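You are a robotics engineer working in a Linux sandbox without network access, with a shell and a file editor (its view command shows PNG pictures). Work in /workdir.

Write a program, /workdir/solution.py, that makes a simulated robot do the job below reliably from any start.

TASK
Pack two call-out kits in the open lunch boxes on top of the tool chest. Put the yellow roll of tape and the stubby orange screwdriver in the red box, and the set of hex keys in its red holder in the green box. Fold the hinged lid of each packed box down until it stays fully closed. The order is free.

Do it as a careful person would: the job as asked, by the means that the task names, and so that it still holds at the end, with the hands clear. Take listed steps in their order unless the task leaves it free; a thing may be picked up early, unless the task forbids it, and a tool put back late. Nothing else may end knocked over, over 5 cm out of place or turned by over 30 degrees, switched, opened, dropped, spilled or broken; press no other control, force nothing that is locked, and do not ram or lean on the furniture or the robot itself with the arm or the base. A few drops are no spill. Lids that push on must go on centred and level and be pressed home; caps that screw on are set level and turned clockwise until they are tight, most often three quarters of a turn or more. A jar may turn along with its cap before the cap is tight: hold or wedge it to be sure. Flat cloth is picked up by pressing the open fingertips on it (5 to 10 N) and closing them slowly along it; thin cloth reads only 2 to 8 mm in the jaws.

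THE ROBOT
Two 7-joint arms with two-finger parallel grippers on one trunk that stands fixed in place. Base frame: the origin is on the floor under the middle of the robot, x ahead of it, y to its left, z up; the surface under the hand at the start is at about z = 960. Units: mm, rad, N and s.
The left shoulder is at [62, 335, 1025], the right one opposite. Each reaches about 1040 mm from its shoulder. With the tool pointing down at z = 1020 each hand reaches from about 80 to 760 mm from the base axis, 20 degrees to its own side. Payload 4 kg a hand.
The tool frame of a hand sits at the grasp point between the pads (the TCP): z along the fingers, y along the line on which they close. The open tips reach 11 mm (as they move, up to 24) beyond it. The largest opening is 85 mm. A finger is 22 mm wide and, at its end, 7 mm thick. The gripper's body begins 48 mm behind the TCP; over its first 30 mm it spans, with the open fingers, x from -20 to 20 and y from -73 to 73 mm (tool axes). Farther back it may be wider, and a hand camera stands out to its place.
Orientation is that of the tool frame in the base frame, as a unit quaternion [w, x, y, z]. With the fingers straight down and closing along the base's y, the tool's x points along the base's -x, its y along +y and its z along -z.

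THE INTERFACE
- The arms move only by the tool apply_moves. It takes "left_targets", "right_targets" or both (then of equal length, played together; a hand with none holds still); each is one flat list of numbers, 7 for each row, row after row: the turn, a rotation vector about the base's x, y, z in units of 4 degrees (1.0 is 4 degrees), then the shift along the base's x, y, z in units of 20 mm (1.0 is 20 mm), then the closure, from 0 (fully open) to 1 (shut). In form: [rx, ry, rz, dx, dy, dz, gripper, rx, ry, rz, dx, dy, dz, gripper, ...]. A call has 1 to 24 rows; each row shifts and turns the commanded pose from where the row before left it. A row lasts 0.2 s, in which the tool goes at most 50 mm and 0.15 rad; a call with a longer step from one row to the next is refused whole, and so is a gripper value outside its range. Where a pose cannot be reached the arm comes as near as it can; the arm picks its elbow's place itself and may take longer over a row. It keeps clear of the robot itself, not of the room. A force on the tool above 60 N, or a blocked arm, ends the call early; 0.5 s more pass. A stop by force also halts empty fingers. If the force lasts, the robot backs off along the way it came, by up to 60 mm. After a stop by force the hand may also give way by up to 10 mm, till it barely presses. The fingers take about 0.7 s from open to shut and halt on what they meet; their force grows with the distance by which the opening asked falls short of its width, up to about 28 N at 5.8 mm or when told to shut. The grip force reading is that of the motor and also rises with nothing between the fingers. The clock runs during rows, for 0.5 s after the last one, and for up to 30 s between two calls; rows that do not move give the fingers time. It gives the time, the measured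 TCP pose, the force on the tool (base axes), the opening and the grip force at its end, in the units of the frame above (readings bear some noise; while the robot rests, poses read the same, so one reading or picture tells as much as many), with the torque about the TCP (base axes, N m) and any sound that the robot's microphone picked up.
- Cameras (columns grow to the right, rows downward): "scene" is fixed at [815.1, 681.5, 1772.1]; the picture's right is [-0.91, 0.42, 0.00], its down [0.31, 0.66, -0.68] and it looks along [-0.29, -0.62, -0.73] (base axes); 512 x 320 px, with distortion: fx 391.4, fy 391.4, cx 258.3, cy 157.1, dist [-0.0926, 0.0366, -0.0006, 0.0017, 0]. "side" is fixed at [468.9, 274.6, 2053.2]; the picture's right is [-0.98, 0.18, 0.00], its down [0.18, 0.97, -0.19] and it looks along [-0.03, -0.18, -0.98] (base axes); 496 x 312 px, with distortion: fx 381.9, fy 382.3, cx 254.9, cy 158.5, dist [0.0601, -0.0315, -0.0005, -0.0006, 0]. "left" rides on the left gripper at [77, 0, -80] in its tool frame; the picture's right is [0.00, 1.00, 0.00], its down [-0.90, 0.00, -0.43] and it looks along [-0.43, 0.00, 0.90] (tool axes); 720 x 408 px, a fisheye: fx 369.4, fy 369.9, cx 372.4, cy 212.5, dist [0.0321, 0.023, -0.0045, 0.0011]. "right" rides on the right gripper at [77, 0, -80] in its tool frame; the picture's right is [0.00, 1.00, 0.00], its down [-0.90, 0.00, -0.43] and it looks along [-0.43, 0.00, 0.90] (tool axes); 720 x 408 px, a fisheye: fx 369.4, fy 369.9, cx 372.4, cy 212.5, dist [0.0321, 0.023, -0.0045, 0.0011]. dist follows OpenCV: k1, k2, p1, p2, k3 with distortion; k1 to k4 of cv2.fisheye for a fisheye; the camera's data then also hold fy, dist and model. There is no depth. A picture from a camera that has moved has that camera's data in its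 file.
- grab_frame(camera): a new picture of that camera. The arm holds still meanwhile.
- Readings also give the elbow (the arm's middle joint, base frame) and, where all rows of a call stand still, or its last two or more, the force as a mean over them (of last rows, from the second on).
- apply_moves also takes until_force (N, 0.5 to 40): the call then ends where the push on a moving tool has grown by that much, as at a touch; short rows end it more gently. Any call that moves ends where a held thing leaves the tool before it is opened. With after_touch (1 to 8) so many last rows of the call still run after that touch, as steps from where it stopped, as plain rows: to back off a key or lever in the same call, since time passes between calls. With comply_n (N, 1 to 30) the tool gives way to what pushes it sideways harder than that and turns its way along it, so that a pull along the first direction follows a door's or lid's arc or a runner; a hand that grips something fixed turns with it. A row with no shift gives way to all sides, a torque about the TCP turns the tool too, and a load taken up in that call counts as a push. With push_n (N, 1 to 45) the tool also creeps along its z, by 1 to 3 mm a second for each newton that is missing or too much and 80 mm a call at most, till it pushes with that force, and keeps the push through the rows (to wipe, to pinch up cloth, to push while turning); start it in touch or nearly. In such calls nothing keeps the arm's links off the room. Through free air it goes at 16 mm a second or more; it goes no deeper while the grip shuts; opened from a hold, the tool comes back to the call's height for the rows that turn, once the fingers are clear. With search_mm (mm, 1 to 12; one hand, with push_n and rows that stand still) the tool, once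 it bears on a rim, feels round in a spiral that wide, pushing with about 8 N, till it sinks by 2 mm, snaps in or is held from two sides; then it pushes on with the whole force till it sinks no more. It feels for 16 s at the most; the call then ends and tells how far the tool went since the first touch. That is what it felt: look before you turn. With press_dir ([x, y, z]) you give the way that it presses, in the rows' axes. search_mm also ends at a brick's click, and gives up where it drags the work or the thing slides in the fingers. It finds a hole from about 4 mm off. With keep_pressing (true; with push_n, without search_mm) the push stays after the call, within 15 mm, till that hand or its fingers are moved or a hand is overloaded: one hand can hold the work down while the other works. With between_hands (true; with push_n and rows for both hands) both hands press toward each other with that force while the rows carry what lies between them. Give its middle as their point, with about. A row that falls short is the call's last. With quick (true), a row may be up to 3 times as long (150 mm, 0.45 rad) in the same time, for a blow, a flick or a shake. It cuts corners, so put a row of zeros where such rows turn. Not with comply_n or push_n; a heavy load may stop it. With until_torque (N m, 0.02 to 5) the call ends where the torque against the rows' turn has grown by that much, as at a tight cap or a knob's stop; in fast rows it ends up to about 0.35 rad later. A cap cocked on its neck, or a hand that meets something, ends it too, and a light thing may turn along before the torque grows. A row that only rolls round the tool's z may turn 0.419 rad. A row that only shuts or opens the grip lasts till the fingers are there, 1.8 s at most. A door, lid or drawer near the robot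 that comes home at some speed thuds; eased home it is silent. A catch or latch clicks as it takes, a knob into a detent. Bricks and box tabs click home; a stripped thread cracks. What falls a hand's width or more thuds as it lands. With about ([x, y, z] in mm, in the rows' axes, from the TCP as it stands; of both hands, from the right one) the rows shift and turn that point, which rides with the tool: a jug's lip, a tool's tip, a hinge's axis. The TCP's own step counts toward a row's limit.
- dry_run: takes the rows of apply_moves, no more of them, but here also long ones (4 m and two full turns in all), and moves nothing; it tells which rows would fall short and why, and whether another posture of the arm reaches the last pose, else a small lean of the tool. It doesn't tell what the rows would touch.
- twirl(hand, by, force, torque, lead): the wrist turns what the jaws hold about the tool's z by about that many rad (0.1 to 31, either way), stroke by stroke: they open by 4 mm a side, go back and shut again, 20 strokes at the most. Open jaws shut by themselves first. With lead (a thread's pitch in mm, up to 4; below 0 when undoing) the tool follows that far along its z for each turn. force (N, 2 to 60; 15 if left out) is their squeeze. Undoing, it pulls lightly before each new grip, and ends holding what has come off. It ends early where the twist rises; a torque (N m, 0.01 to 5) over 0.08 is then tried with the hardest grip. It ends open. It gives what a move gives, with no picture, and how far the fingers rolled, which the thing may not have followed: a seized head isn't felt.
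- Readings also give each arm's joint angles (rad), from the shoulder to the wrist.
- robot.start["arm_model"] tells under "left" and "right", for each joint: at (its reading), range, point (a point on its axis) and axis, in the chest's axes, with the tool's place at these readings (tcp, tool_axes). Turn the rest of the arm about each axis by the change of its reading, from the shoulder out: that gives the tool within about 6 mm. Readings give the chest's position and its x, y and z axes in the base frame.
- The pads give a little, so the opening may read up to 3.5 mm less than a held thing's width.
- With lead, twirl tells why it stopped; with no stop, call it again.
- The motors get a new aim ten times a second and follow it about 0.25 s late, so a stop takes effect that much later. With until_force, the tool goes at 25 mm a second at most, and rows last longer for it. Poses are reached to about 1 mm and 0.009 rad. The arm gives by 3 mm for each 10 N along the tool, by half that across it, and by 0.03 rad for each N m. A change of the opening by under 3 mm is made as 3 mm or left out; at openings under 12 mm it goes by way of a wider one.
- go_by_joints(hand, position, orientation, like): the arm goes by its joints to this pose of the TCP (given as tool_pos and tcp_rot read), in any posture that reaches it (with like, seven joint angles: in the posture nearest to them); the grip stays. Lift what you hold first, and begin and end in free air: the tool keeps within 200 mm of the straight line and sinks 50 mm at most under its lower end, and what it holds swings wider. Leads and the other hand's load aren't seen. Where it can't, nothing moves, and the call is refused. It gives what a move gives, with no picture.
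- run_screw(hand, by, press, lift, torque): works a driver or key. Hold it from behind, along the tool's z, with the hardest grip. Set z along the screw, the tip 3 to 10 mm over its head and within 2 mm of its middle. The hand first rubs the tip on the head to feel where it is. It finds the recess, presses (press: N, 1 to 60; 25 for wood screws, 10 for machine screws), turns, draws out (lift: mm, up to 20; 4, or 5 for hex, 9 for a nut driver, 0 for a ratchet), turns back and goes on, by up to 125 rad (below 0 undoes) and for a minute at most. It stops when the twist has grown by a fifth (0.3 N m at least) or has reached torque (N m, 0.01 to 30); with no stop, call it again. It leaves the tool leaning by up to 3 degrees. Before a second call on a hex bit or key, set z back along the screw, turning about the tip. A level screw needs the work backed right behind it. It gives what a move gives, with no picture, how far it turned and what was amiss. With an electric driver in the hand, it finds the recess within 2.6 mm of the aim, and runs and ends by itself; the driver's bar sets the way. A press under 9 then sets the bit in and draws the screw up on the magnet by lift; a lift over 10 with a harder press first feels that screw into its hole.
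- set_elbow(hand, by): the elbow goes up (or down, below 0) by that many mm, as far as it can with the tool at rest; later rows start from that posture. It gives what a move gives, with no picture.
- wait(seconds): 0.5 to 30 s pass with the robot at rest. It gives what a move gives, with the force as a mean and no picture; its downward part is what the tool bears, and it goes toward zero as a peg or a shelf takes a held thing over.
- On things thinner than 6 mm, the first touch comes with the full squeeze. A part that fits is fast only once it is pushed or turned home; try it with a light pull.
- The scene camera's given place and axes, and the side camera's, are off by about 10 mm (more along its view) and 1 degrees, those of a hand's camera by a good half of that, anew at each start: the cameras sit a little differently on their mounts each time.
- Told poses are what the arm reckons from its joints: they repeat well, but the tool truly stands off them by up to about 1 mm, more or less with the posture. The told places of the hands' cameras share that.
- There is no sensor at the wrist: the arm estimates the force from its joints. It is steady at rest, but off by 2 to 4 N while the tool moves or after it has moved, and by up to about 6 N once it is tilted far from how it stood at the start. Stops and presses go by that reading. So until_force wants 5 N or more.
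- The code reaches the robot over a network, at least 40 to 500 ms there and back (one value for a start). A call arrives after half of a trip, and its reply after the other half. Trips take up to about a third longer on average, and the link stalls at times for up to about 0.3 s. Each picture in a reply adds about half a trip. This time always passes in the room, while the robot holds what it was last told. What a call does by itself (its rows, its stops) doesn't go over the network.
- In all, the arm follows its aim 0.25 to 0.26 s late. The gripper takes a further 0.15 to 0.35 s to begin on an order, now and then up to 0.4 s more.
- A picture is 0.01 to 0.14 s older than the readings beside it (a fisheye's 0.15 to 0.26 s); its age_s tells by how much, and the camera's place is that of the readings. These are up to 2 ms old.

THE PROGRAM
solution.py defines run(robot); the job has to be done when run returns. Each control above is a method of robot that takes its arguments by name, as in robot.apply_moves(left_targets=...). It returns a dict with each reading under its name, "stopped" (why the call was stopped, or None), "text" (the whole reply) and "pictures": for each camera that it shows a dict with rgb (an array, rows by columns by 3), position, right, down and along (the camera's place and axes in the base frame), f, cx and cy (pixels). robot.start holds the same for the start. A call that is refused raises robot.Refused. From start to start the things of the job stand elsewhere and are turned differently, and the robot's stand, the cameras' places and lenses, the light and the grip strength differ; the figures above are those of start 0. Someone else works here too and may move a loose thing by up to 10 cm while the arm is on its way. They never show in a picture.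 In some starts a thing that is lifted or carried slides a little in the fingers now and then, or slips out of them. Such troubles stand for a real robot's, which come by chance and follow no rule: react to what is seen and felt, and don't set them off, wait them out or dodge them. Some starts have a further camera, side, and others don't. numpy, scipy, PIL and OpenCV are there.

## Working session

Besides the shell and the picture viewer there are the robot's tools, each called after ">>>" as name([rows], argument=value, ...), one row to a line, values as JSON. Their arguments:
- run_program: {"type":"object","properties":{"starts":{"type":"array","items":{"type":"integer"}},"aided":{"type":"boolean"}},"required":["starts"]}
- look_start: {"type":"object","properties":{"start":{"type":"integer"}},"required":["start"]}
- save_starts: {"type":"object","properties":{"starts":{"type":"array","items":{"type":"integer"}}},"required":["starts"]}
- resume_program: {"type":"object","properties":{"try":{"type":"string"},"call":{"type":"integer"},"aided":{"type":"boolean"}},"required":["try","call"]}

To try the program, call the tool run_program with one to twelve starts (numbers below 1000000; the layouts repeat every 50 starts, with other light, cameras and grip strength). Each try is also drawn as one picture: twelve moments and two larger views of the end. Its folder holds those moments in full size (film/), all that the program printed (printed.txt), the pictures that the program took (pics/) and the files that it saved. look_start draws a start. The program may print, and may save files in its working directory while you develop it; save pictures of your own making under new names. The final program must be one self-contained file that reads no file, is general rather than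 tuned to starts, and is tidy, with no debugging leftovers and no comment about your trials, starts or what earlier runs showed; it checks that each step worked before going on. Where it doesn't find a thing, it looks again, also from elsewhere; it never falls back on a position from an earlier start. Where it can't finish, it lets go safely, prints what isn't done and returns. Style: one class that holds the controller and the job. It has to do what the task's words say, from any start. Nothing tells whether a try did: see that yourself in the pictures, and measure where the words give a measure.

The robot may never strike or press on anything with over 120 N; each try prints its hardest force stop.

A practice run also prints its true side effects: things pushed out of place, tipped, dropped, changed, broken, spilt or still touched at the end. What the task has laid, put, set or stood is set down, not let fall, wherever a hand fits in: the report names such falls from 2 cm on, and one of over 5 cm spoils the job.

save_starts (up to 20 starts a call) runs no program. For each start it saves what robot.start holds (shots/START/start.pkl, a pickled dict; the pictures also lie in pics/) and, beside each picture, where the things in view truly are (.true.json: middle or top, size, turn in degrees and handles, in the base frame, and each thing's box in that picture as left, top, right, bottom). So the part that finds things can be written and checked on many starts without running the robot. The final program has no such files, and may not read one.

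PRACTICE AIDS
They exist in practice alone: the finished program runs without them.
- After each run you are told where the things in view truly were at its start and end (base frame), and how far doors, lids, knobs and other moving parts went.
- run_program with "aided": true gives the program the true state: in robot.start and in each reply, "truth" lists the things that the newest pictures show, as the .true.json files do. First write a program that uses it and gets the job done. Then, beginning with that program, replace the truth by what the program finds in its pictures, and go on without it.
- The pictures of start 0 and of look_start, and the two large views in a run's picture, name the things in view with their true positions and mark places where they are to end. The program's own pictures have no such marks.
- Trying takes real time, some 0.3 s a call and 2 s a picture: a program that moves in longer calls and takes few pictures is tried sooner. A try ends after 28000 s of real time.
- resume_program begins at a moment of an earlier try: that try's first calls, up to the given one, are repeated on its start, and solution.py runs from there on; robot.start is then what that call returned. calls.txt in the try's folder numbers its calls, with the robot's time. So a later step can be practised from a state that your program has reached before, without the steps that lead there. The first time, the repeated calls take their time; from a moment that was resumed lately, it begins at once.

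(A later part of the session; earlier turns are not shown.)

```bash
cd /workdir; sed -n 420,934p dev/packer.py
```

```text
    def box_parts(self, angle):
        """Corners of the two convex parts of a box, its base and its lid."""
        base, lid = (np.vstack([outline(*BOX, z, inset) for z, inset in rings])
                     for rings in (BOX_RINGS, LID_RINGS))
        return base, moved(self.lid_pose(angle), lid)

    @staticmethod
    def silhouette(eye, parts):
        """Points on the outline of convex parts: two corners and a share between them."""
        def flat(points, basis):
            local = (points - eye) @ basis
            return np.float32(local[:, :2] / np.maximum(local[:, 2:], 1) * 400), local[:, 2]

        hulls, first = [], 0
        for part in parts:
            along = part.mean(0) - eye
            along /= np.linalg.norm(along)
            across = np.cross(along, (1, 0.01, 0))
            across /= np.linalg.norm(across)
            basis = np.c_[across, np.cross(along, across), along]
            points, depth = flat(part, basis)
            order = cv2.convexHull(points, returnPoints=False)[:, 0]
            if depth.min() > 10:
                hulls.append((basis, points[order], order + first))
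            first += len(part)
        corners, samples = np.vstack(parts), [np.zeros((0, 3))]
        for basis, _, order in hulls:
            rows = []
            for i, j in zip(order, np.roll(order, -1)):
                count = int(np.linalg.norm(corners[i] - corners[j]) / 8 + 0.7)
                rows += [(i, j, (k + 0.5) / count) for k in range(count)]
            rows = np.array(rows)
            points = KitPacker.between(corners, rows)
            for other, hull, _ in hulls:
                if other is not basis:
                    rows = rows[[cv2.pointPolygonTest(hull, (float(u), float(v)), True) < -8
                                 for u, v in flat(points, other)[0]]]
            samples.append(rows)
        return np.vstack(samples)

    @staticmethod
    def between(corners, rows):
        first, second = corners[rows[:, 0].astype(int)], corners[rows[:, 1].astype(int)]
        return first + rows[:, 2:] * (second - first)

    def edges(self, view, cover, colour, parts, window):
        """Looks across a box's expected outline for the edge of its colour."""
        corners = np.vstack(parts)
        rows = self.silhouette(self.camera(view)[:3, 3], parts)
        pixels, distance = self.project(view, self.between(corners, rows))
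        visible = self.in_sight(view, cover, pixels, distance)[0]
        rows, pixels = rows[visible], pixels[visible]
        per_mm = np.clip(view.picture["f"] / distance[visible], 0.8, 3)[:, None]
        tangent = self.project(view, self.between(corners, rows + (0, 0, 0.01)))[0] - pixels
        normal = tangent[:, ::-1] * (1, -1) / np.linalg.norm(tangent, axis=1, keepdims=True)
        offsets = np.arange(-window - 3, window + 3.1, 0.5)
        probes = pixels[:, None] + offsets[:, None] * (normal * per_mm)[:, None]
        tint, inside = (map_coordinates(np.float32(layer), probes.T[::-1], order=1, cval=np.nan).T
                        for layer in view.tint[colour])
        offsets = offsets[6:-6]
        fall = np.where((inside[:, :-12] > 0.5) & (inside[:, 12:] < 0.5), tint[:, 4:-8] - tint[:, 8:-4], 0)
        peak = (fall * np.exp(-0.5 * (offsets / window) ** 2)).argmax(1)
        top = fall[np.arange(len(peak)), peak]
        weight = np.maximum(fall - top[:, None] / 2, 0) * (np.abs(offsets - offsets[peak, None]) < 2.6)
        offset = weight @ offsets / (weight.sum(1) + 1e-6)
        found = top > 6
        return SimpleNamespace(expected=len(rows), rows=rows[found], normal=(normal / per_mm)[found],
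                               pixels=(pixels + offset[:, None] * normal * per_mm)[found])

    def fit_boxes(self, boxes, views, windows, calibrate=False):
        """Fits poses and lids (and the cameras' mounts) to the outlines in the views.

        Gives for each box and view how many outline points were expected and found.
        """
        covers = [[self.cover(view, box) for view in views] for box in boxes]
        starts = [(box.pose, box.shape.angle) for box in boxes]
        values = np.zeros(4 * len(boxes))
        spread = np.tile([20.0, 20, 20, 1 if calibrate else 10], len(boxes))
        if calibrate:
            values = np.concatenate([values, *self.mount.values()])
            spread = np.concatenate([spread, np.tile([5, 5, 5, 10, 10, 10], 2)])

        def assume(values):
            if calibrate:
                self.mount = dict(zip(SIDE, values[-12:].reshape(2, 6)))
            changes = values[:4 * len(boxes)].reshape(-1, 4)
            return [(pose @ shift(x, y) @ turn(z=spin / 100), angle + lid / 100)
                    for (pose, angle), (x, y, spin, lid) in zip(starts, changes)]

        def parts(values):
            return [[moved(pose, part) for part in self.box_parts(angle)]
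                    for pose, angle in assume(values)]

        def misses(values):
            result = []
            for shape, row in zip(parts(values), seen):
                for view, edge in zip(views, row):
                    pixels = self.project(view, self.between(np.vstack(shape), edge.rows))[0]
                    result.append(((pixels - edge.pixels) * edge.normal).sum(1))
            return np.concatenate(result)

        for window in windows:
            seen = [[self.edges(view, cover, box.colour, shape, window)
                     for view, cover in zip(views, row)]
                    for box, shape, row in zip(boxes, parts(values), covers)]
            miss = misses(values)
            slope = np.stack([misses(values + 1e-3 * unit) - miss for unit in np.eye(len(values))], 1) / 1e-3
            step = np.zeros(len(values))
            for _ in range(4):
                weighted = slope.T / (1 + (4 * (miss + slope @ step) / window) ** 2)
                step = -np.linalg.solve(weighted @ slope + np.diag(spread ** -2),
                                        weighted @ miss + values / spread ** 2)
            values = values + step
        for box, (pose, angle) in zip(boxes, assume(values)):
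            box.pose, box.shape = pose, self.box_shape(box.colour, angle)
        return np.array([[(edge.expected, len(edge.rows)) for edge in row] for row in seen])

    def find_box(self, box, views, calibrate=False):
        """Searches the whole top for a box, first with its lid as it was last seen."""
        sights = [(view, self.cover(view, box)) for view in views]
        mount = self.mount
        fits = [(0.65, True, box.pose, box.shape, mount)]
        for angle in (box.shape.angle, LID_OPEN - box.shape.angle, 80 * DEG):
            shape = self.box_shape(box.colour, angle)
            for pose, _, _ in self.candidates(shape, sights, self.mat_spots(20, 50), 500, 10)[:4]:
                box.pose, box.shape, self.mount = pose, shape, mount
                expected, found = self.fit_boxes([box], views, (30, 20, 14, 8, 5, 4), calibrate)[0].sum(0)
                fits.append((found / (expected + 20), False, box.pose, box.shape, self.mount))
            if max(fit[0] for fit in fits) > 0.75:
                break
        score, box.lost, box.pose, box.shape, self.mount = max(fits, key=lambda fit: fit[0])
        self.note("search", box.name, score, box.shape.angle / DEG)

    def track_box(self, box, views):
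        """Checks a box where it was last seen, and searches if it is gone."""
        if not box.lost:
            pose, shape = box.pose, box.shape
            expected, found = self.fit_boxes([box], views, (10, 6, 4))[0].sum(0)
            self.note("track", box.name, expected, found, box.pose[:3, 3], box.shape.angle / DEG)
            if expected >= 40 and found > 0.7 * expected:
                return
            box.pose, box.shape = pose, shape
            if expected < 40:
                return
        self.find_box(box, views)

    # ------------------------------------------------------------------ the arms' shape

    def tool(self, hand):
        w, x, y, z = self.state[hand + "_tcp_rot"]
        return shift(*self.state[hand + "_tool_pos"]) @ turn(*Rotation.from_quat([x, y, z, w]).as_rotvec())

    def gap(self, hand):
        return self.state[hand + "_finger_gap"]

    @staticmethod
    def tip(gap):
        """How far the fingertips reach beyond the TCP at an opening."""
        return 24.3 - 57 * (1 - np.sqrt(1 - ((gap / 2 - 5) / 57) ** 2))

    def hand_balls(self, gap):
        """The hand as balls in the tool's frame (x, y, z, radius), those of the pads first."""
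        tip, y = self.tip(gap), gap / 2
        finger = [(x, y + 3.7, tip - back, 3.7) for back in (3.7, 12) for x in (-7.5, 0, 7.5)]
        finger += [(x, y + r, tip - back, r) for back, r in ((22, 5), (33, 6.5)) for x in (-5.5, 5.5)]
        links = [(x, side, z, r) for x in (-6, 6) for side, z, r in (
            (y + 16, tip - 52, 15), (y * 0.6 + 30, tip / 2 - 60, 16), (45 + 0.16 * y, -72, 18))]
        rest = [(0, 18, -70, 24), (-44, 10, -89, 17), (-44, 10, -106, 17), (58, 28, -150, 24)]
        paired = np.array(finger + links + rest)
        paired = np.stack([paired, paired * (1, -1, 1, 1)], 1).reshape(-1, 4)
        single = [(0, 0, z, 41) for z in range(-100, -251, -30)]
        single += [(0, 0, -280, 48), (0, 0, -HAND, 56), (83, 0, -92, 28), (55, 0, -108, 15), (58, 0, -150, 24)]
        return np.vstack([paired, single])

    def arm_now(self, hand):
        """Balls that cover a hand and its forearm as they stand."""
        tool, balls = self.tool(hand), self.hand_balls(self.gap(hand))
        forearm = np.linspace((tool @ (0, 0, -HAND, 1))[:3], self.state[hand + "_elbow"], 6)[1:]
        return np.vstack([np.c_[moved(tool, balls[:, :3]), balls[:, 3] + 2], np.c_[forearm, np.full(5, 52)]])

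    def posture(self, hand, poses):
        """Joint angles that reach the poses with the elbow up, the elbows, and the arm's span."""
        arm = poses[:, :3, 3] - HAND * poses[:, :3, 2] - self.shoulder[hand]
        span = np.linalg.norm(arm, axis=1)
        heading = np.arctan2(arm[:, 1], arm[:, 0])
        bend = np.arccos(np.clip((span ** 2 - UPPER_ARM ** 2 - FOREARM ** 2) / (2 * UPPER_ARM * FOREARM), -1, 1))
        lean = (np.arctan2(np.hypot(arm[:, 0], arm[:, 1]), arm[:, 2])
                - np.arctan2(FOREARM * np.sin(bend), UPPER_ARM + FOREARM * np.cos(bend)))
        forearm = turn(z=heading) @ turn(y=lean + bend)
        wrist, side = forearm.swapaxes(1, 2) @ poses, SIDE[hand]
        joints = np.c_[-side * heading, lean, 0 * lean, bend,
                       side * np.arctan2(wrist[:, 1, 2], wrist[:, 0, 2]),
                       np.arccos(np.clip(wrist[:, 2, 2], -1, 1)),
                       side * np.arctan2(-wrist[:, 2, 1], wrist[:, 2, 0])]
        return joints, forearm[:, :3, 2], span

    def strain(self, hand, poses):
        """The cost of coming near the end of the arm's reach or of a joint's range."""
        joints, _, span = self.posture(hand, poses)
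        spent = np.c_[(span - 680) / 48, (joints[:, 3] - 2.1) / 0.3, (np.abs(joints[:, 4]) - 1.2) / 0.8,
                      (joints[:, 5] - 1.7) / 0.28, (0.6 - joints[:, 5]) / 0.4, (np.abs(joints[:, 6]) - 1.7) / 0.9]
        return 2 * (np.maximum(spent, 0) ** 3).sum(1) + BARRED * (spent > 1).any(1)

    def bearing(self, hand, x, y):
        return turn(z=np.arctan2(y - self.shoulder[hand][1], x - self.shoulder[hand][0]))

    def to_poses(self, hand, coords):
        """Poses from x, y, z, the tool's outward and sideways lean, and its roll."""
        x, y, z, outward, sideways, roll = np.transpose(coords)
        return shift(x, y, z) @ self.bearing(hand, x, y) @ turn(sideways, -outward) @ DOWN @ turn(z=roll)

    def to_coords(self, hand, pose):
        local = self.bearing(hand, *pose[:2, 3]).T @ pose
        level = np.hypot(*local[:2, 2]) + 1e-9
        outward, sideways = local[:2, 2] * np.arctan2(level, -local[2, 2]) / level
        rest = (turn(sideways, -outward) @ DOWN).T @ local
        return np.r_[pose[:3, 3], outward, sideways, np.arctan2(rest[1, 0], rest[0, 0])]

    @staticmethod
    def station(hand, spot):
        x, y, z, heading, tilt, roll = np.multiply(spot, (1, SIDE[hand], 1, SIDE[hand] * DEG, DEG, SIDE[hand] * DEG))
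        return shift(x, y, z) @ turn(z=heading) @ turn(y=-tilt) @ DOWN @ turn(z=roll)

    # ------------------------------------------------------------------ clearance

    def obstacles(self, hand, *ignored):
        """All solids, each with the pose of its owner; the other hand counts as parked."""
        solids = [(thing.pose, slab) for thing in [self.chest] + self.things
                  if thing.pose is not None and not any(thing is other for other in ignored)
                  for slab in thing.shape.slabs]
        return solids + [(self.station(OTHER[hand], PARK), self.slab(shift(z=-370), 105, 105, 105, 395, edge=60))]

    @staticmethod
    def distance(points, solids):
        """Signed distance of each point from the nearest solid."""
        flat_points = np.float32(points).reshape(-1, 3).T
        nearest = np.full(flat_points.shape[1], 1000, np.float32)
        for owner, slab in solids:
            inverse = np.float32(np.linalg.inv(owner @ slab.pose))
            x, y, z = inverse[:3, :3] @ flat_points + inverse[:3, 3:]
            x, y = np.abs(x) - (slab.a - slab.corner), np.abs(y) - (slab.b - slab.corner)
            out = np.sqrt(np.maximum(x, 0) ** 2 + np.maximum(y, 0) ** 2) + np.minimum(np.maximum(x, y), 0)
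            out -= slab.corner
            if slab.wall:
                out = np.abs(out + slab.wall / 2) - slab.wall / 2
            edge = np.float32(slab.edge) * (z > slab.height / 2)
            out, up = out + edge, np.maximum(z - slab.height, -z) + edge
            gap = np.sqrt(np.maximum(out, 0) ** 2 + np.maximum(up, 0) ** 2) + np.minimum(np.maximum(out, up), 0)
            nearest = np.minimum(nearest, gap - edge)
        return nearest.reshape(points.shape[:-1])

    def ball_room(self, poses, balls, solids):
        """Distance from the solids of each ball, as each pose carries it."""
        return self.distance(moved(poses, balls[:, :3]), solids) - balls[:, 3]

    def hand_room(self, hand, poses, gap, solids):
        """Distance of hand and forearm from the solids and, but for the pads, from the mat."""
        balls = self.hand_balls(gap)
        points = moved(poses, balls[:, :3])
        wrist = poses[:, :3, 3] - HAND * poses[:, :3, 2]
        forearm = wrist[:, None] - self.posture(hand, poses)[1][:, None] * np.array([[70], [140], [210]])
        points, radius = np.concatenate([points, forearm], 1), np.r_[balls[:, 3], [56] * 3]
        over_mat = (points[:, PADS:, 2] - radius[PADS:]).min(1) - MAT
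        return np.minimum((self.distance(points, solids) - radius).min(1), over_mat)

    @staticmethod
    def item_balls(shape):
        """Balls along the upper and lower outline of an item."""
        balls = []
        for slab in shape.slabs:
            radius = min(5, slab.b)
            for z in (radius, slab.height - radius):
                points = moved(slab.pose, around(slab.a, slab.b, slab.corner, z, radius, 11))
                balls.append(np.c_[points, np.full(len(points), radius)])
        return np.vstack(balls)

    def inside(self, item, box):
        """Whether all of an item lies within the walls of a box."""
        space = [(box.pose, self.slab(shift(z=-100), *BOX, 300))]
        return self.ball_room(item.pose, self.item_balls(item.shape) * (1, 1, 1, 0), space).max() < 0

    # ------------------------------------------------------------------ planning

    def approaches(self, hand, poses, costs, gap, solids, item_poses, balls):
        """Adds to the costs that of the best straight way down to each pose; gives that way too."""
        total, ways = np.full(len(poses), np.inf), np.zeros((len(poses), 3))
        costs = costs + self.strain(hand, poses)
        chosen = np.flatnonzero(costs < BARRED)
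        if not len(chosen):
            return total, ways
        room = self.hand_room(hand, poses[chosen], gap, solids)
        best = np.argsort(costs[chosen] + risk(room))[:30]
        chosen, room = chosen[best], room[best]
        axis = poses[chosen, :3, 2]
        for slant in (0, 0.5, 1):
            way = HOVER * (slant * axis / axis[:, 2:] + (0, 0, 1 - slant))
            rises = shift(*(np.linspace(0.15, 1, 6)[:, None, None] * way).T.swapaxes(1, 2))
            along = (rises @ poses[chosen]).reshape(-1, 4, 4)
            least = np.minimum(room, self.hand_room(hand, along, gap, solids).reshape(6, -1).min(0))
            load_room = self.ball_room(rises @ item_poses[chosen], balls, solids).min((0, 2))
            cost = (costs[chosen] + self.strain(hand, rises[-1] @ poses[chosen]) + risk(least)
                    + risk(load_room) + BARRED * (least < 0.5) + 0.05 * slant)
            better = cost < total[chosen]
            total[chosen[better]], ways[chosen[better]] = cost[better], way[better]
        return total, ways

    def grasps(self, hand, item):
        """Ways to take hold of an item, the best first."""
        shape, solids = item.shape, self.obstacles(hand, item)
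        yaws = np.arange(24) * np.pi / 12 if shape.symmetry == 24 else (0, np.pi)
        yaw, tilt, hold = combos(yaws, np.array([-30, -20, -10, 0, 10, 20, 28, 36, 44]) * DEG, shape.holds)
        lowest = 4 + 11 * np.abs(np.sin(tilt))          # of the middle of the fingertips' edge
        depth = np.maximum(6, (shape.height / 2 - lowest) / np.cos(tilt))
        grips = (shift(hold, 0, lowest + depth * np.cos(tilt)) @ turn(z=yaw) @ turn(y=-tilt)
                 @ DOWN @ shift(z=depth - self.tip(shape.width)))
        costs = 1.5 * tilt ** 2 + (np.abs(hold - shape.holds[0]) / 20) ** 2
        kinds = np.c_[tilt, hold, yaw * (shape.symmetry < 24)]
        options = []
        for kind in np.unique(tilt):
            part = np.flatnonzero(tilt == kind)
            for opening in {min(shape.width + 2 * margin, WIDE) for margin in (4, 9, 16)}:
                cost, ways = self.approaches(
                    hand, item.pose @ grips[part], costs[part] + risk((opening - shape.width) / 2 + 3), opening,
                    solids, np.tile(item.pose, (len(part), 1, 1)), self.item_balls(shape))
                options += [SimpleNamespace(hand=hand, item=item, cost=c, grip=grips[i], way=way,
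                                            opening=opening, kind=tuple(kinds[i]))
                            for i, c, way in zip(part, cost, ways) if c < BARRED]
        return sorted(options, key=lambda option: option.cost)

    def spots(self, hand, item, half):
        """Poses in which an item can be set down, and their costs.

        half is 0 for all of its box, 1 or -1 for one end of it, and None for the mat.
        """
        box = item.box
        if half is None:
            poses = (self.mat_spots(35, 70)[:, None] @ turn(z=np.arange(12) * np.pi / 6)).reshape(-1, 4, 4)
            poses = poses[self.support(poses[:, 0, 3], poses[:, 1, 3]) == MAT]
            costs = np.linalg.norm(poses[:, :2, 3] - (520, 0.5 * box.pose[1, 3]), axis=1) / 100
        else:
            x, y, yaw = combos(np.array([46, 56, 66]) * half if half else np.arange(-66, 67, 11),
                               np.arange(-30, 21, 10), np.arange(24) * np.pi / 12)
            poses, costs = box.pose @ shift(x, y, BOX_FLOOR) @ turn(z=yaw), np.zeros(len(x))
        room = self.ball_room(poses, self.item_balls(item.shape), self.obstacles(hand, item)).min(1)
        free = room > (3 if half is not None else 20)
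        return poses[free], (costs + risk(room))[free]

    def best_place(self, hand, item, grip, spots):
        """The best of the spots for an item held in this way."""
        poses, costs = spots
        if not len(poses):
            return SimpleNamespace(cost=np.inf)
        costs = costs + 0.1 * np.abs(self.posture(hand, poses @ grip)[0][:, 6])
        cost, ways = self.approaches(hand, poses @ grip, costs, item.shape.width + 10,
                                     self.obstacles(hand, item), poses, self.item_balls(item.shape))
        best = cost.argmin()
        return SimpleNamespace(cost=cost[best], pose=poses[best], way=ways[best])

    def best_transfer(self, grasps, half):
        """The cheapest pair of a grasp and a place that goes with it."""
        best, places, spots = SimpleNamespace(cost=BARRED), {}, {}
        for grasp in grasps:
            if grasp.cost >= best.cost:
                break
            hand, item, key = grasp.hand, grasp.item, (grasp.hand, grasp.kind)
            if hand not in spots:
                spots[hand] = self.spots(hand, item, half)
            if key not in places:
                places[key] = self.best_place(hand, item, grasp.grip, spots[hand])
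            if grasp.cost + places[key].cost < best.cost:
                best = SimpleNamespace(cost=grasp.cost + places[key].cost, grasp=grasp, half=half,
                                       place=places[key])
        return best

    def plan_packing(self, items):
        """The easiest item to pack next; the first in a box leaves one end of it free."""
        grasps = {item.name: sorted((grasp for hand in SIDE for grasp in self.grasps(hand, item)),
                                    key=lambda grasp: grasp.cost) for item in items}
        plans = []
        for box in self.boxes:
            names = [item.name for item in items if item.box is box]
            if len(names) == 1:
                plan = self.best_transfer(grasps[names[0]], 0)
                plans.append((plan.cost, plan))
            elif names:
                splits = [[self.best_transfer(grasps[name], half * end) for name, end in zip(names, (1, -1))]
                          for half in (1, -1)]
                split = min(splits, key=lambda pair: sum(plan.cost for plan in pair))
                plans += [(plan.cost, plan) for plan in split]
        plan = min(plans, key=lambda entry: entry[0])[1]
        if plan.cost >= BARRED:
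            plan = min((self.best_transfer(options, None) for options in grasps.values()),
                       key=lambda option: option.cost)
        return plan if plan.cost < BARRED else None

    def plan_closing(self, hand, box):
        """A path on which the shut fingers fold a lid down from behind, and where they press it."""
        start, balls = box.shape.angle, self.hand_balls(0)
        lid = box.pose @ self.lid_pose(start)
        lid_solids = [(box.pose, slab) for slab in self.lid_slabs(start)]
        x, depth, *leans = combos((-60, -30, 0, 30, 60), (18, 30), np.arange(0, 61, 7.5) * DEG,
                                  np.arange(-30, 31, 15) * DEG, np.arange(-135, 136, 45) * DEG)
        tips = moved(lid, np.c_[x, depth - BOX[1], np.full(len(x), LID_HEIGHT)])
        poses = self.to_poses(hand, np.c_[tips, np.transpose(leans)]) @ shift(z=4 - self.tip(0))
        costs = (x / 100) ** 2 + 0.5 * (leans[0] ** 2 + leans[1] ** 2) + 0.05 * np.abs(leans[2])

        near, far = np.zeros(len(x)), np.full(len(x), 64.0)     # back off until the hand just touches
        for _ in range(7):
            middle = (near + far) / 2
            clear = self.ball_room(shift(*np.outer(lid[:3, 2], middle)) @ poses, balls, lid_solids).min(1) > 0
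            near, far = np.where(clear, near, middle), np.where(clear, middle, far)
        poses = shift(*np.outer(lid[:3, 2], far)) @ poses
        room, points = self.ball_room(poses, balls, lid_solids), moved(poses, balls[:, :3])
        contact = points[np.arange(len(x)), room.argmin(1)]
        on_lid = moved(np.linalg.inv(lid), contact)

        def swept(angle):
            return moved(box.pose @ self.lid_pose(angle), on_lid) - contact

        forward = swept(start - 0.005)
        forward /= np.linalg.norm(forward, axis=1, keepdims=True)
        square = self.distance(contact, lid_solids) - self.distance(contact + forward, lid_solids)
        pads = moved(np.linalg.inv(lid), points[:, :PADS])
        bite = BOX[1] + HINGE[0] - 4 - np.hypot(pads[..., 1] - HINGE[0], pads[..., 2]).min(1) + 3.7
        costs += 3 * (1 - square) ** 2 + risk(bite - 2) + BARRED * ((room.argmin(1) >= PADS) | (square < 0.15))

        angles = np.linspace(start + 9 * DEG, min(start, 48 * DEG), 12)
        arcs = np.stack([shift(*swept(angle).T) @ poses for angle in angles], 1)
        lowest = points[np.arange(len(x)), points[:, :PADS, 2].argmin(1)] - (0, 0, 3.7)
        presses = shift(*((box.pose @ (0, -44, HINGE[1] + LID_HEIGHT, 1))[:3] - lowest).T) @ poses
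        costs += self.strain(hand, arcs[:, 0]) + self.strain(hand, arcs[:, -1]) + self.strain(hand, presses)

        others = self.obstacles(hand, box)
        shut = [(box.pose, slab) for slab in self.box_shape(box.colour, 0).slabs]
        falling = [[(box.pose, slab) for slab in self.lid_slabs(min(angle, start))] for angle in angles]
        best = SimpleNamespace(cost=BARRED)
        for i in np.argsort(costs)[:150]:
            if costs[i] >= best.cost:
                break
            arc, press = arcs[i], presses[i]
            onward = self.to_poses(hand, np.linspace(self.to_coords(hand, arc[-1]), self.to_coords(hand, press), 6))
            least = min(self.hand_room(hand, np.vstack([arc, onward]), 0, others).min(),
                        self.ball_room(press, balls[PADS:], shut).min(),
                        *(self.ball_room(arc[:k + 1], balls[PADS:], solids).min() for k, solids in enumerate(falling)))
            for way in (np.array([0, 0, 50]), -60 * arc[0, :3, 2]):
                entry = shift(*np.outer(way, np.linspace(0, 1, 5))) @ arc[0]
                room = min(least, self.hand_room(hand, entry, 0, others + lid_solids).min())
                cost = costs[i] + risk(room) + self.strain(hand, entry[-1:])[0] + BARRED * (room < 1)
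                if cost < best.cost:
                    best = SimpleNamespace(cost=cost, hand=hand, arc=arc, press=press, hover=entry[-1],
                                           info=(x[i], depth[i], *(np.degrees(lean[i]) for lean in leans), square[i], bite[i], room))
        return best

    def route(self, hand, start, goal, gap, grip=None):
        """A path of straight legs round all obstacles; with an item in the hand, a low one.

        Gives poses a row apart, closer where room is tight, and the least room on the way.
        """
        item = self.held.item if grip is not None else None
        solids = self.obstacles(hand, item)

        def judge(coords):
            poses = self.to_poses(hand, coords)
            room = self.hand_room(hand, poses, gap, solids)
            toll = 1 + self.strain(hand, poses)
            if item is not None:
                balls = self.item_balls(item.shape)
                room = np.minimum(room, self.ball_room(poses @ np.linalg.inv(grip), balls, solids).min(1))
                toll += np.maximum(coords[:, 2] - MAT - 90, 0) / 30
            return toll + 2 * risk(room / 2.5) + BARRED * (room < 4), room

        def length(change):
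            return np.linalg.norm(change * (1, 1, 1, 200, 200, 120), axis=-1)

        def leg(i, j):
            return np.linspace(nodes[i], nodes[j], int(lengths[i, j] / 10) + 2)

        ends = np.array([self.to_coords(hand, start), self.to_coords(hand, goal)])
        count = 500
        nodes = ends[0] + np.clip(self.rng.uniform(-0.25, 1.25, (count, 1)), 0, 1) * (ends[1] - ends[0])
        nodes += self.rng.normal(size=(count, 6)) * (90, 90, 0, 0.25, 0.2, 0.4) * self.rng.uniform(0, 1.5, (count, 1))
        low = min(ends[:, 2].min(), MAT + 90)
        nodes[:, 2] = low + (1320 - low) * self.rng.uniform(size=count) ** 2
        tolls = judge(nodes)[0]
        usable = np.flatnonzero(tolls < 20)[:130]
        nodes, tolls = np.vstack([ends, nodes[usable]]), np.r_[1, 1, tolls[usable]]
        lengths = length(nodes[:, None] - nodes)
        costs = lengths * (tolls[:, None] + tolls) / 2 + 25
        known = set()
        for attempt in range(400):
            previous = dijkstra(costs, indices=0, return_predecessors=True)[1]
            path = [1]
            while path[0] != 0:
                path.insert(0, previous[path[0]])
            legs = list(zip(path, path[1:]))
            if known.issuperset(legs):
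                break
            for i, j in set(legs) - known:
                costs[i, j] = costs[j, i] = lengths[i, j] * judge(leg(i, j))[0].mean() + 25
                known |= {(i, j), (j, i)}
        rows, least = [], np.inf
        for i, j in legs:
            coords = leg(i, j)
            room = judge(coords)[1]
            run = np.linspace(0, lengths[i, j], len(coords))
            pace = np.minimum(np.clip(room, 14, 28 if item else 40), 10 + 0.7 * np.minimum(run, run[::-1]))
            clock = np.r_[0, np.cumsum(np.diff(run) / pace[1:])]
            turning = np.abs(nodes[j, 3:] - nodes[i, 3:]).sum()
            ticks = np.linspace(0, clock[-1], int(max(clock[-1], turning / 0.08)) + 2)[1:]
            rows.append(np.stack([np.interp(ticks, clock, column) for column in coords.T], 1))
            least = min(least, room.min())
        return self.to_poses(hand, np.vstack(rows)), least, attempt, nodes[path]

    def note(self, *a): pass
```

```bash
cd /workdir; cat dev/tplan.py dev/tperc.py dev/dbg.py dev/mp.py; cat solution.py
```

```text
import sys,glob,pickle,time,json,numpy as np,cv2
from types import SimpleNamespace as NS
from packer import *
np.set_printoptions(precision=1,suppress=True,linewidth=200)
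NAMES={'tape':'insulating tape','screwdriver':'stubby screwdriver','hex key set':'hex key set','socket':'wheel socket'}
def truth(i):
    th={}
    for f in glob.glob(f'../shots/{i}/pics/*.true.json'):
        for t in json.load(open(f))['things']: th[(t['name'],tuple(t['centre']))]=t
    return list(th.values())
def tp(t): return shift(*t['centre'][:2],960)@turn(z=t['yaw']*DEG)
CH={3:(50,-50),4:(0,0),7:(50,0),9:(50,0),10:(0,0),20:(50,0),22:(50,0),27:(50,0),28:(50,0)}
def world(i):
    K=KitPacker(NS(start=pickle.load(open(f'../shots/{i}/start.pkl','rb')))); T=truth(i)
    d=[t for t in T if 'drawer' in t['name']]; off=np.array(d[0]['centre'][:2])-(511,0) if d else CH.get(i,(50,0))
    K.chest.pose=shift(609+off[0],off[1],960)
    for b,t in zip(K.boxes,sorted([t for t in T if t['name']=='lunch box'],key=lambda t:-t['centre'][1])): b.pose=tp(t)
    for x in K.items+[K.socket]:
        t=[t for t in T if t['name']==NAMES[x.name]]
        if t: x.pose=tp(t[0])
    if K.socket.pose is None:
        y=np.arange(-100,101,10.); P=moved(K.chest.pose,np.c_[120+0*y,y,20+0*y]); K.socket.pose=shift(*P[K.distance(P,K.obstacles('left')).argmax()][:2],960)
    for x in K.things: x.lost=False
    return K
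def dry(K,log):
    todo=list(K.items); cur={h:K.station(h,PARK) for h in SIDE}; worst=0; low=99
    def go(h,goal,gap,grip=None):
        nonlocal low
        t0=time.time(); P,least,n,nodes=K.route(h,cur[h],goal,gap,grip); cur[h]=goal; low=min(low,least)
        return f"[{len(nodes)-1}L {len(P)}r c{least:.0f} z{P[:,2,3].max():.0f} s{K.strain(h,P).max():.0f} n{n} {time.time()-t0:.1f}s]"
    for step in range(8):
        t0=time.time()
        box=[b for b in K.boxes if not b.shut and not any(i.box is b for i in todo)]
        if box:
            box=box[0]; p=min((K.plan_closing(h,box) for h in SIDE),key=lambda p:p.cost)
            if p.cost>=BARRED: log('  NO CLOSE',box.name); return 100,low
            cur[OTHER[p.hand]]=K.station(OTHER[p.hand],PARK)
            log('  close',box.name,p.hand,round(p.cost,1),np.array(p.info)*[1,1,1,1,1,100,1,1],f'{time.time()-t0:.1f}s',go(p.hand,p.hover,0)); box.shut=True; box.shape=K.box_shape(box.colour,0); cur[p.hand]=shift(z=50)@p.press
        elif todo:
            p=K.plan_packing(todo)
            if p is None: log('  NO PLAN',[i.name for i in todo]); return 100,low
            g=p.grasp; h=g.hand; it=g.item; cur[OTHER[h]]=K.station(OTHER[h],PARK); dt=time.time()-t0
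            a=go(h,shift(*g.way)@it.pose@g.grip,g.opening); K.held=NS(item=it); b=go(h,shift(*p.place.way)@p.place.pose@g.grip,it.shape.width,g.grip); K.held=None
            log('  pack',it.name[:6],h,p.half,f'{g.cost:.1f}+{p.place.cost:.1f}',np.array(g.kind[:2])*[57.3,1],g.opening,(np.linalg.inv(it.box.pose)@p.place.pose)[:2,3],f'{dt:.1f}s',a,b)
            it.pose=p.place.pose
            if p.half is not None: todo=[i for i in todo if i is not it]
        else: return worst,low
        worst=max(worst,p.cost)
    return 100,low
if __name__=='__main__':
    for i in map(int,sys.argv[1:]):
        print('==',i); print('  worst %.1f room %.0f'%dry(world(i),print))
import sys,glob,pickle,time,numpy as np,cv2
from types import SimpleNamespace as NS
from packer import *
np.set_printoptions(precision=1,suppress=True,linewidth=200)
NAMES={'tape':'insulating tape','screwdriver':'stubby screwdriver','hex key set':'hex key set','socket':'wheel socket'}
def err(t,truth):
    if t.pose is None: return 'LOST'
    if 'box' in t.name:
        T=sorted([x for x in truth if x['name']=='lunch box'],key=lambda x:-x['centre'][1]); T=T[t.name!='red box']
    else:
        T=[x for x in truth if x['name']==NAMES[t.name]]
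        if not T: return '?'
        T=T[0]
    yaw=np.degrees(np.arctan2(t.pose[1,0],t.pose[0,0]))
    return np.r_[t.pose[:2,3]-T['centre'][:2],((yaw-T['yaw']+180)%360-180)*(t.shape.symmetry<24)]
def load(f):
    D=pickle.load(open(f,'rb')); K=KitPacker(NS(start=D['start']))
    V=[K.view(h,D['start']['pictures'][h]) for h in SIDE]
    for s in D['shots']: K.state=s['read']; V.append(K.view(s['cam'],s['pic']))
    return K,V,D
if __name__=='__main__':
  for f in sorted(glob.glob('../runs/00[78]*/survey.pkl'))[int(sys.argv[1]):int(sys.argv[2])]:
    t0=time.time(); K,V,D=load(f); T=D['truth']
    s=K.find_chest(V); print(f,'chest',round(s,2),K.chest.pose[:2,3],round(K.chest.pose[1,0]*57.3,1),round(time.time()-t0,1))
    for b in K.boxes: s=K.find_box(b,V,True); print('  ',b.name,round(s,2),err(b,T),round(b.shape.angle/DEG,1),end='')
    for b in K.boxes: b.shape=K.box_shape(b.colour,LID_OPEN)
    r=K.fit_boxes(K.boxes,V,(10,6,4,3),True); print('\n   cal',*K.mount.values(),*[err(b,T) for b in K.boxes],(r[...,1]+5).astype(int).tolist() and ((r[...,1]+5)/(r[...,0]+5)).min(1).round(2).tolist(),round(time.time()-t0,1))
    for t in K.items+[K.socket]: s=K.find_small(t,V); print('  ',t.name,round(s[0],2),err(t,T),end='')
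    print()
from tperc import *
def draw(K,v,things=None):
    im=v.picture['rgb'][:,:,::-1].copy()
    for t in things or K.things+[K.chest]:
        if t.pose is None: continue
        if hasattr(t,'colour'):
            parts=[moved(t.pose,p) for p in K.box_parts(t.shape.angle)]; P=K.between(np.vstack(parts),K.silhouette(K.camera(v)[:3,3],parts))
        else: P=moved(t.pose,t.shape.marks[t.shape.marks[:,7]>0,:3])
        px,d=K.project(v,P); vis=K.in_sight(v,K.cover(v,t),px,d)[0]
        for u,k in zip(px,vis):
            if np.abs(u).max()<2000: cv2.circle(im,tuple(np.round(u*16).astype(int)),14,(255,255,0) if k else (255,0,255),-1,cv2.LINE_AA,4)
    return im
def sheet(ims,nc=3,sc=0.85):
    ims=list(ims); ims+=[0*ims[0]]*(-len(ims)%nc)
    return cv2.resize(np.vstack([np.hstack(ims[i:i+nc]) for i in range(0,len(ims),nc)]),None,fx=sc,fy=sc,interpolation=cv2.INTER_AREA)
if __name__=='__main__':
    K,V,D=load(sorted(glob.glob('../runs/00[78]*/survey.pkl'))[int(sys.argv[1])]); K.find_chest(V)
    for box in K.boxes:
        sights=[(v,K.cover(v,box)) for v in V]; shape=box.shape
        for pose,s,sh in K.candidates(shape,sights,K.mat_spots(16,40),5):
            box.pose,box.shape=pose,shape; e0=err(box,D['truth']); r=K.fit_boxes([box],V,(16,9,6))[0]; print(box.name,round(s,2),e0,err(box,D['truth']),box.shape.angle/DEG,r.tolist())
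    cv2.imwrite('/tmp/a.png',sheet([draw(K,v) for v in V]))
import sys,cv2,numpy as np,glob
out=sys.argv[1]; nc=int(sys.argv[2]); sc=float(sys.argv[3]); ims=[]
for f in sys.argv[4:]:
    im=cv2.imread(f); im=cv2.resize(im,None,fx=sc,fy=sc,interpolation=cv2.INTER_AREA if sc<1 else cv2.INTER_CUBIC)
    cv2.putText(im,'/'.join(f.split('/')[-3:]).replace('pics/','').replace('.png',''),(5,16),0,0.5,(0,255,255),1); ims.append(im)
h=max(i.shape[0] for i in ims); w=max(i.shape[1] for i in ims)
M=np.zeros(((len(ims)+nc-1)//nc*h,nc*w,3),np.uint8)
for k,im in enumerate(ims): M[k//nc*h:k//nc*h+im.shape[0],k%nc*w:k%nc*w+im.shape[1]]=im
cv2.imwrite(out,M)
import sys; sys.path.insert(0,'/workdir/dev')
from lib import *
import io,contextlib
def run(robot):
    b=Bot(robot); truth={}
    def look(h,p,az,tilt,roll,shot=True):
        sg=1 if h=='left' else -1
        with contextlib.redirect_stdout(io.StringIO()) as f: ok=go(b,h,[p[0],p[1]*sg,p[2]],T(az*sg,tilt,roll*sg))
        if not ok: print(f.getvalue())
        if not shot: return
        b.last=robot.wait(seconds=0.5); b.shot(h)
        for t in b.shots[-1]['o']['truth']: truth[(t['name'],tuple(t['centre']))]=t
    look('right',(400,400,1330),-35,45,0,False)
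    for h in ('left','right'):
        look(h,(450,130,1360),-5,45,0)
        look(h,(590,70,1280),-20,30,65)
        look(h,(610,310,1300),-15,28,-55)
        if h=='left': look(h,(400,400,1330),-35,45,0,False)
    pickle.dump({'start':robot.start,'shots':b.shots,'truth':list(truth.values())},open('survey.pkl','wb'))
```

View /workdir/start0/pics/000_scene.png

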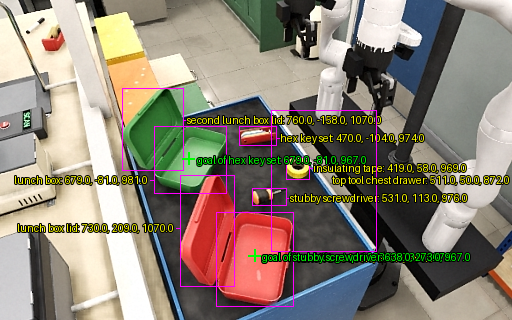

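```bash
cd /workdir; cat dev/lib.py | head -120; ls runs/006_start0; tail -20 runs/006_start0/calls.txt | cut -c1-220
```

```text
import numpy as np, cv2, pickle, json
from scipy.spatial.transform import Rotation as Rot
def qR(q): return Rot.from_quat([q[1],q[2],q[3],q[0]]).as_matrix()
def Rq(R):
    q=Rot.from_matrix(R).as_quat(); return [float(q[3]),float(q[0]),float(q[1]),float(q[2])]
def rv(v): return Rot.from_rotvec(v).as_matrix()
def unit(v): v=np.array(v,float); return v/np.linalg.norm(v)
def frame(z,x):
    z=unit(z); x=np.array(x,float); x=unit(x-z*(x@z)); return np.c_[x,np.cross(z,x),z]
CAMP=np.array([77,0,-80.]); CAMR=np.array([[0,1,0],[-0.9026,0,-0.4306],[-0.4306,0,0.9026]]).T
def camR(c): return np.c_[c['right'],c['down'],c['along']]
def project(c,P):
    X=(np.atleast_2d(P)-np.array(c['position']))@camR(c)
    K=np.array([[c['f'],0,c['cx']],[0,c['fy'],c['cy']],[0,0,1]])
    if c['model']=='fisheye':
        r=np.hypot(X[:,0],X[:,1]); th=np.arctan2(r,X[:,2]); k=c['dist']
        td=th*(1+k[0]*th**2+k[1]*th**4+k[2]*th**6+k[3]*th**8)
        s=td/np.maximum(r,1e-9)
        return np.c_[c['f']*X[:,0]*s+c['cx'],c['fy']*X[:,1]*s+c['cy']]
    return cv2.projectPoints(X,np.zeros(3),np.zeros(3),K,np.array(c['dist'],float))[0][:,0]
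def rays(c,uv):
    uv=np.atleast_2d(uv).astype(float)
    K=np.array([[c['f'],0,c['cx']],[0,c['fy'],c['cy']],[0,0,1]])
    if c['model']=='fisheye':
        x=(uv[:,0]-c['cx'])/c['f']; y=(uv[:,1]-c['cy'])/c['fy']; td=np.hypot(x,y); th=td.copy(); k=c['dist']
        for _ in range(8): th=td/(1+k[0]*th**2+k[1]*th**4+k[2]*th**6+k[3]*th**8)
        s=np.sin(th)/np.maximum(td,1e-9); X=np.c_[x*s,y*s,np.cos(th)]
    else:
        n=cv2.undistortPoints(uv[:,None],K,np.array(c['dist'],float))[:,0]; X=np.c_[n,np.ones(len(n))]; X/=np.linalg.norm(X,axis=1)[:,None]
    return X@camR(c).T
class Bot:
    def __init__(s,robot):
        s.r=robot; s.last=robot.start; s.grip={'left':0.,'right':0.}; s.shots=[]
    def pose(s,h): return np.array(s.last[h+'_tool_pos']),qR(s.last[h+'_tcp_rot'])
    def rows(s,h,p,R,g=None,step=40,ang=0.13,p0=None,R0=None):
        if p0 is None: p0,R0=s.pose(h)
        if g is None: g=s.grip[h]
        d=np.array(p)-p0; w=Rot.from_matrix(R@R0.T).as_rotvec()
        n=int(max(1,np.ceil(np.linalg.norm(d)/step),np.ceil(np.linalg.norm(w)/ang)))
        return [list(np.degrees(w)/4/n)+list(d/20/n)+[g]]*n
    def play(s,h,rows,**k):
        for i in range(0,len(rows),24):
            s.last=s.r.apply_moves(**{h+'_targets':[float(x) for r in rows[i:i+24] for x in r]},**k)
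            s.grip[h]=rows[i:i+24][-1][6]
            if s.last['stopped']: print('STOP',s.last['stopped']); break
        return s.last
    def move(s,h,p,R,g=None,step=40,**k):
        s.play(h,s.rows(h,p,R,g,step),**k)
        a,b=s.pose(h); print(h,'at',a,'err',np.round(a-p,1),round(np.linalg.norm(Rot.from_matrix(b@R.T).as_rotvec()),3),'F',s.last[h+'_contact_force'],'q',s.last[h+'_joint angles'],'t',s.last['t'])
    def joints(s,h,p,R,like=None):
        k={} if like is None else {'like':[float(x) for x in like]}
        try: s.last=s.r.go_by_joints(hand=h,position=[float(x) for x in p],orientation=Rq(R),**k)
        except s.r.Refused as e: print('refused',e); return False
        a,b=s.pose(h); print(h,'J at',a,'err',np.round(a-p,1),round(np.linalg.norm(Rot.from_matrix(b@R.T).as_rotvec()),3),'q',s.last[h+'_joint angles'],'t',s.last['t'], s.last['stopped'])
        return True
    def shot(s,cam):
        o=s.r.grab_frame(camera=cam); c=o['pictures'][cam]; s.shots.append({'cam':cam,'pic':c,'read':{k:v for k,v in s.last.items() if k!='pictures'},'o':{k:v for k,v in o.items() if k!='pictures'}}); return c
def lookpose(campos,target,down):
    z=unit(np.array(target,float)-campos); y=np.array(down,float); y=unit(y-z*(y@z)); C=np.c_[np.cross(y,z),y,z]
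    R=C@CAMR.T; R=Rot.from_matrix(R).as_matrix(); return np.array(campos,float)-R@CAMP,R
def rod(a,t):
    K=np.array([[0,-a[2],a[1]],[a[2],0,-a[0]],[-a[1],a[0],0]]); t=np.asarray(t)[...,None,None]
    return np.eye(3)+np.sin(t)*K+(1-np.cos(t))*(K@K)
class Arm:
    def __init__(s,start,h):
        m=start['arm_model'][h]; o=np.array(start['chest position']); A=np.array(start['chest axes']).T
        s.at=np.array(m['at']); s.lim=np.array(m['range']); s.pt=np.array(m['point'])@A.T+o; s.ax=np.array([unit(A@a) for a in m['axis']])
        s.tcp=A@m['tcp']+o; s.R=Rot.from_matrix(A@np.array(m['tool_axes']).T).as_matrix()
    def fk(s,q):
        q=np.atleast_2d(q); n=len(q); R=np.tile(np.eye(3),(n,1,1)); t=np.zeros((n,3)); P=[];Ax=[]
        for j in range(7):
            p=R@s.pt[j]+t; P.append(p); Ax.append(R@s.ax[j])
            R=R@rod(s.ax[j],q[:,j]-s.at[j]); t=p-R@s.pt[j]
        return R@s.tcp+t,R@s.R,np.stack(P,1),np.stack(Ax,1)
    def ik(s,p,R,q0,it=60,margin=0.05):
        p=np.atleast_2d(p); R=R.reshape(-1,3,3); q=np.array(np.broadcast_to(q0,(len(p),7)),float)
        for i in range(it):
            a,b,P,Ax=s.fk(q)
            e=np.c_[(p-a)/300,Rot.from_matrix(R@b.transpose(0,2,1)).as_rotvec()]
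            J=np.concatenate([np.cross(Ax,a[:,None]-P)/300,Ax],2).transpose(0,2,1)
            for k in range(2):
                dq=(J.transpose(0,2,1)@np.linalg.solve(J@J.transpose(0,2,1)+1e-3*np.eye(6),e[...,None]))[...,0]
                if k==0:
                    bad=((q<=s.lim[:,0]+margin+1e-6)&(dq<0))|((q>=s.lim[:,1]-margin-1e-6)&(dq>0)); J=J*~bad[:,None,:]
            dq*=np.minimum(1,0.4/np.abs(dq).max(1,initial=1e-9))[:,None]
            q=np.clip(q+dq,s.lim[:,0]+margin,s.lim[:,1]-margin)
        a,b,P,Ax=s.fk(q)
        return q,np.linalg.norm(p-a,axis=1)+300*np.linalg.norm(Rot.from_matrix(R@b.transpose(0,2,1)).as_rotvec(),axis=1)
def T(az,tilt,roll=0):
    az,t=np.radians([az,tilt]); d=np.array([np.cos(az),np.sin(az),0])
    return frame(d*np.sin(t)+[0,0,-np.cos(t)],d*np.cos(t)+[0,0,np.sin(t)])@rv([0,0,np.radians(roll)])
def go(b,h,p,R):
    A=Arm(b.r.start,h) if 'arm_model' in b.r.start else Arm(pickle.load(open('/workdir/shots/0/start.pkl','rb')),h)
    sg=1 if h=='left' else -1
    az=np.arctan2(p[1]-335*sg,p[0]-60)
    best=None
    for q7 in (0,-2,2):
        q,e=A.ik(np.array(p,float),R,[-az*sg,0.4,0,1.3,0,1.4,q7])
        if best is None or e[0]<best[1]-0.5: best=(q[0],e[0])
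    if best[1]<2: return b.joints(h,p,R,best[0])
    print('no ik',p,np.round(best[0],2),round(best[1],1))
def tr(b,name):
    return [ {k:v for k,v in t.items() if k in('centre','yaw','now','tilt','handles')} for t in b.last.get('truth',[]) if t['name']==name]
calls.txt
film
film.png
pics
printed.txt
shots1.pkl
solution.py
1 8.4 s go_by_joints
2 17.6 s go_by_joints
3 25.7 s go_by_joints
4 26.5 s grab_frame
5 30.5 s apply_moves
6 30.9 s grab_frame
7 33.6 s apply_moves
8 34.0 s grab_frame
9 34.5 s grab_frame
10 37.2 s apply_moves
11 37.6 s grab_frame
12 41.3 s apply_moves
13 41.7 s grab_frame
14 48.6 s apply_moves
15 49.0 s grab_frame
16 52.6 s apply_moves
17 54.5 s apply_moves
18 54.9 s grab_frame
```

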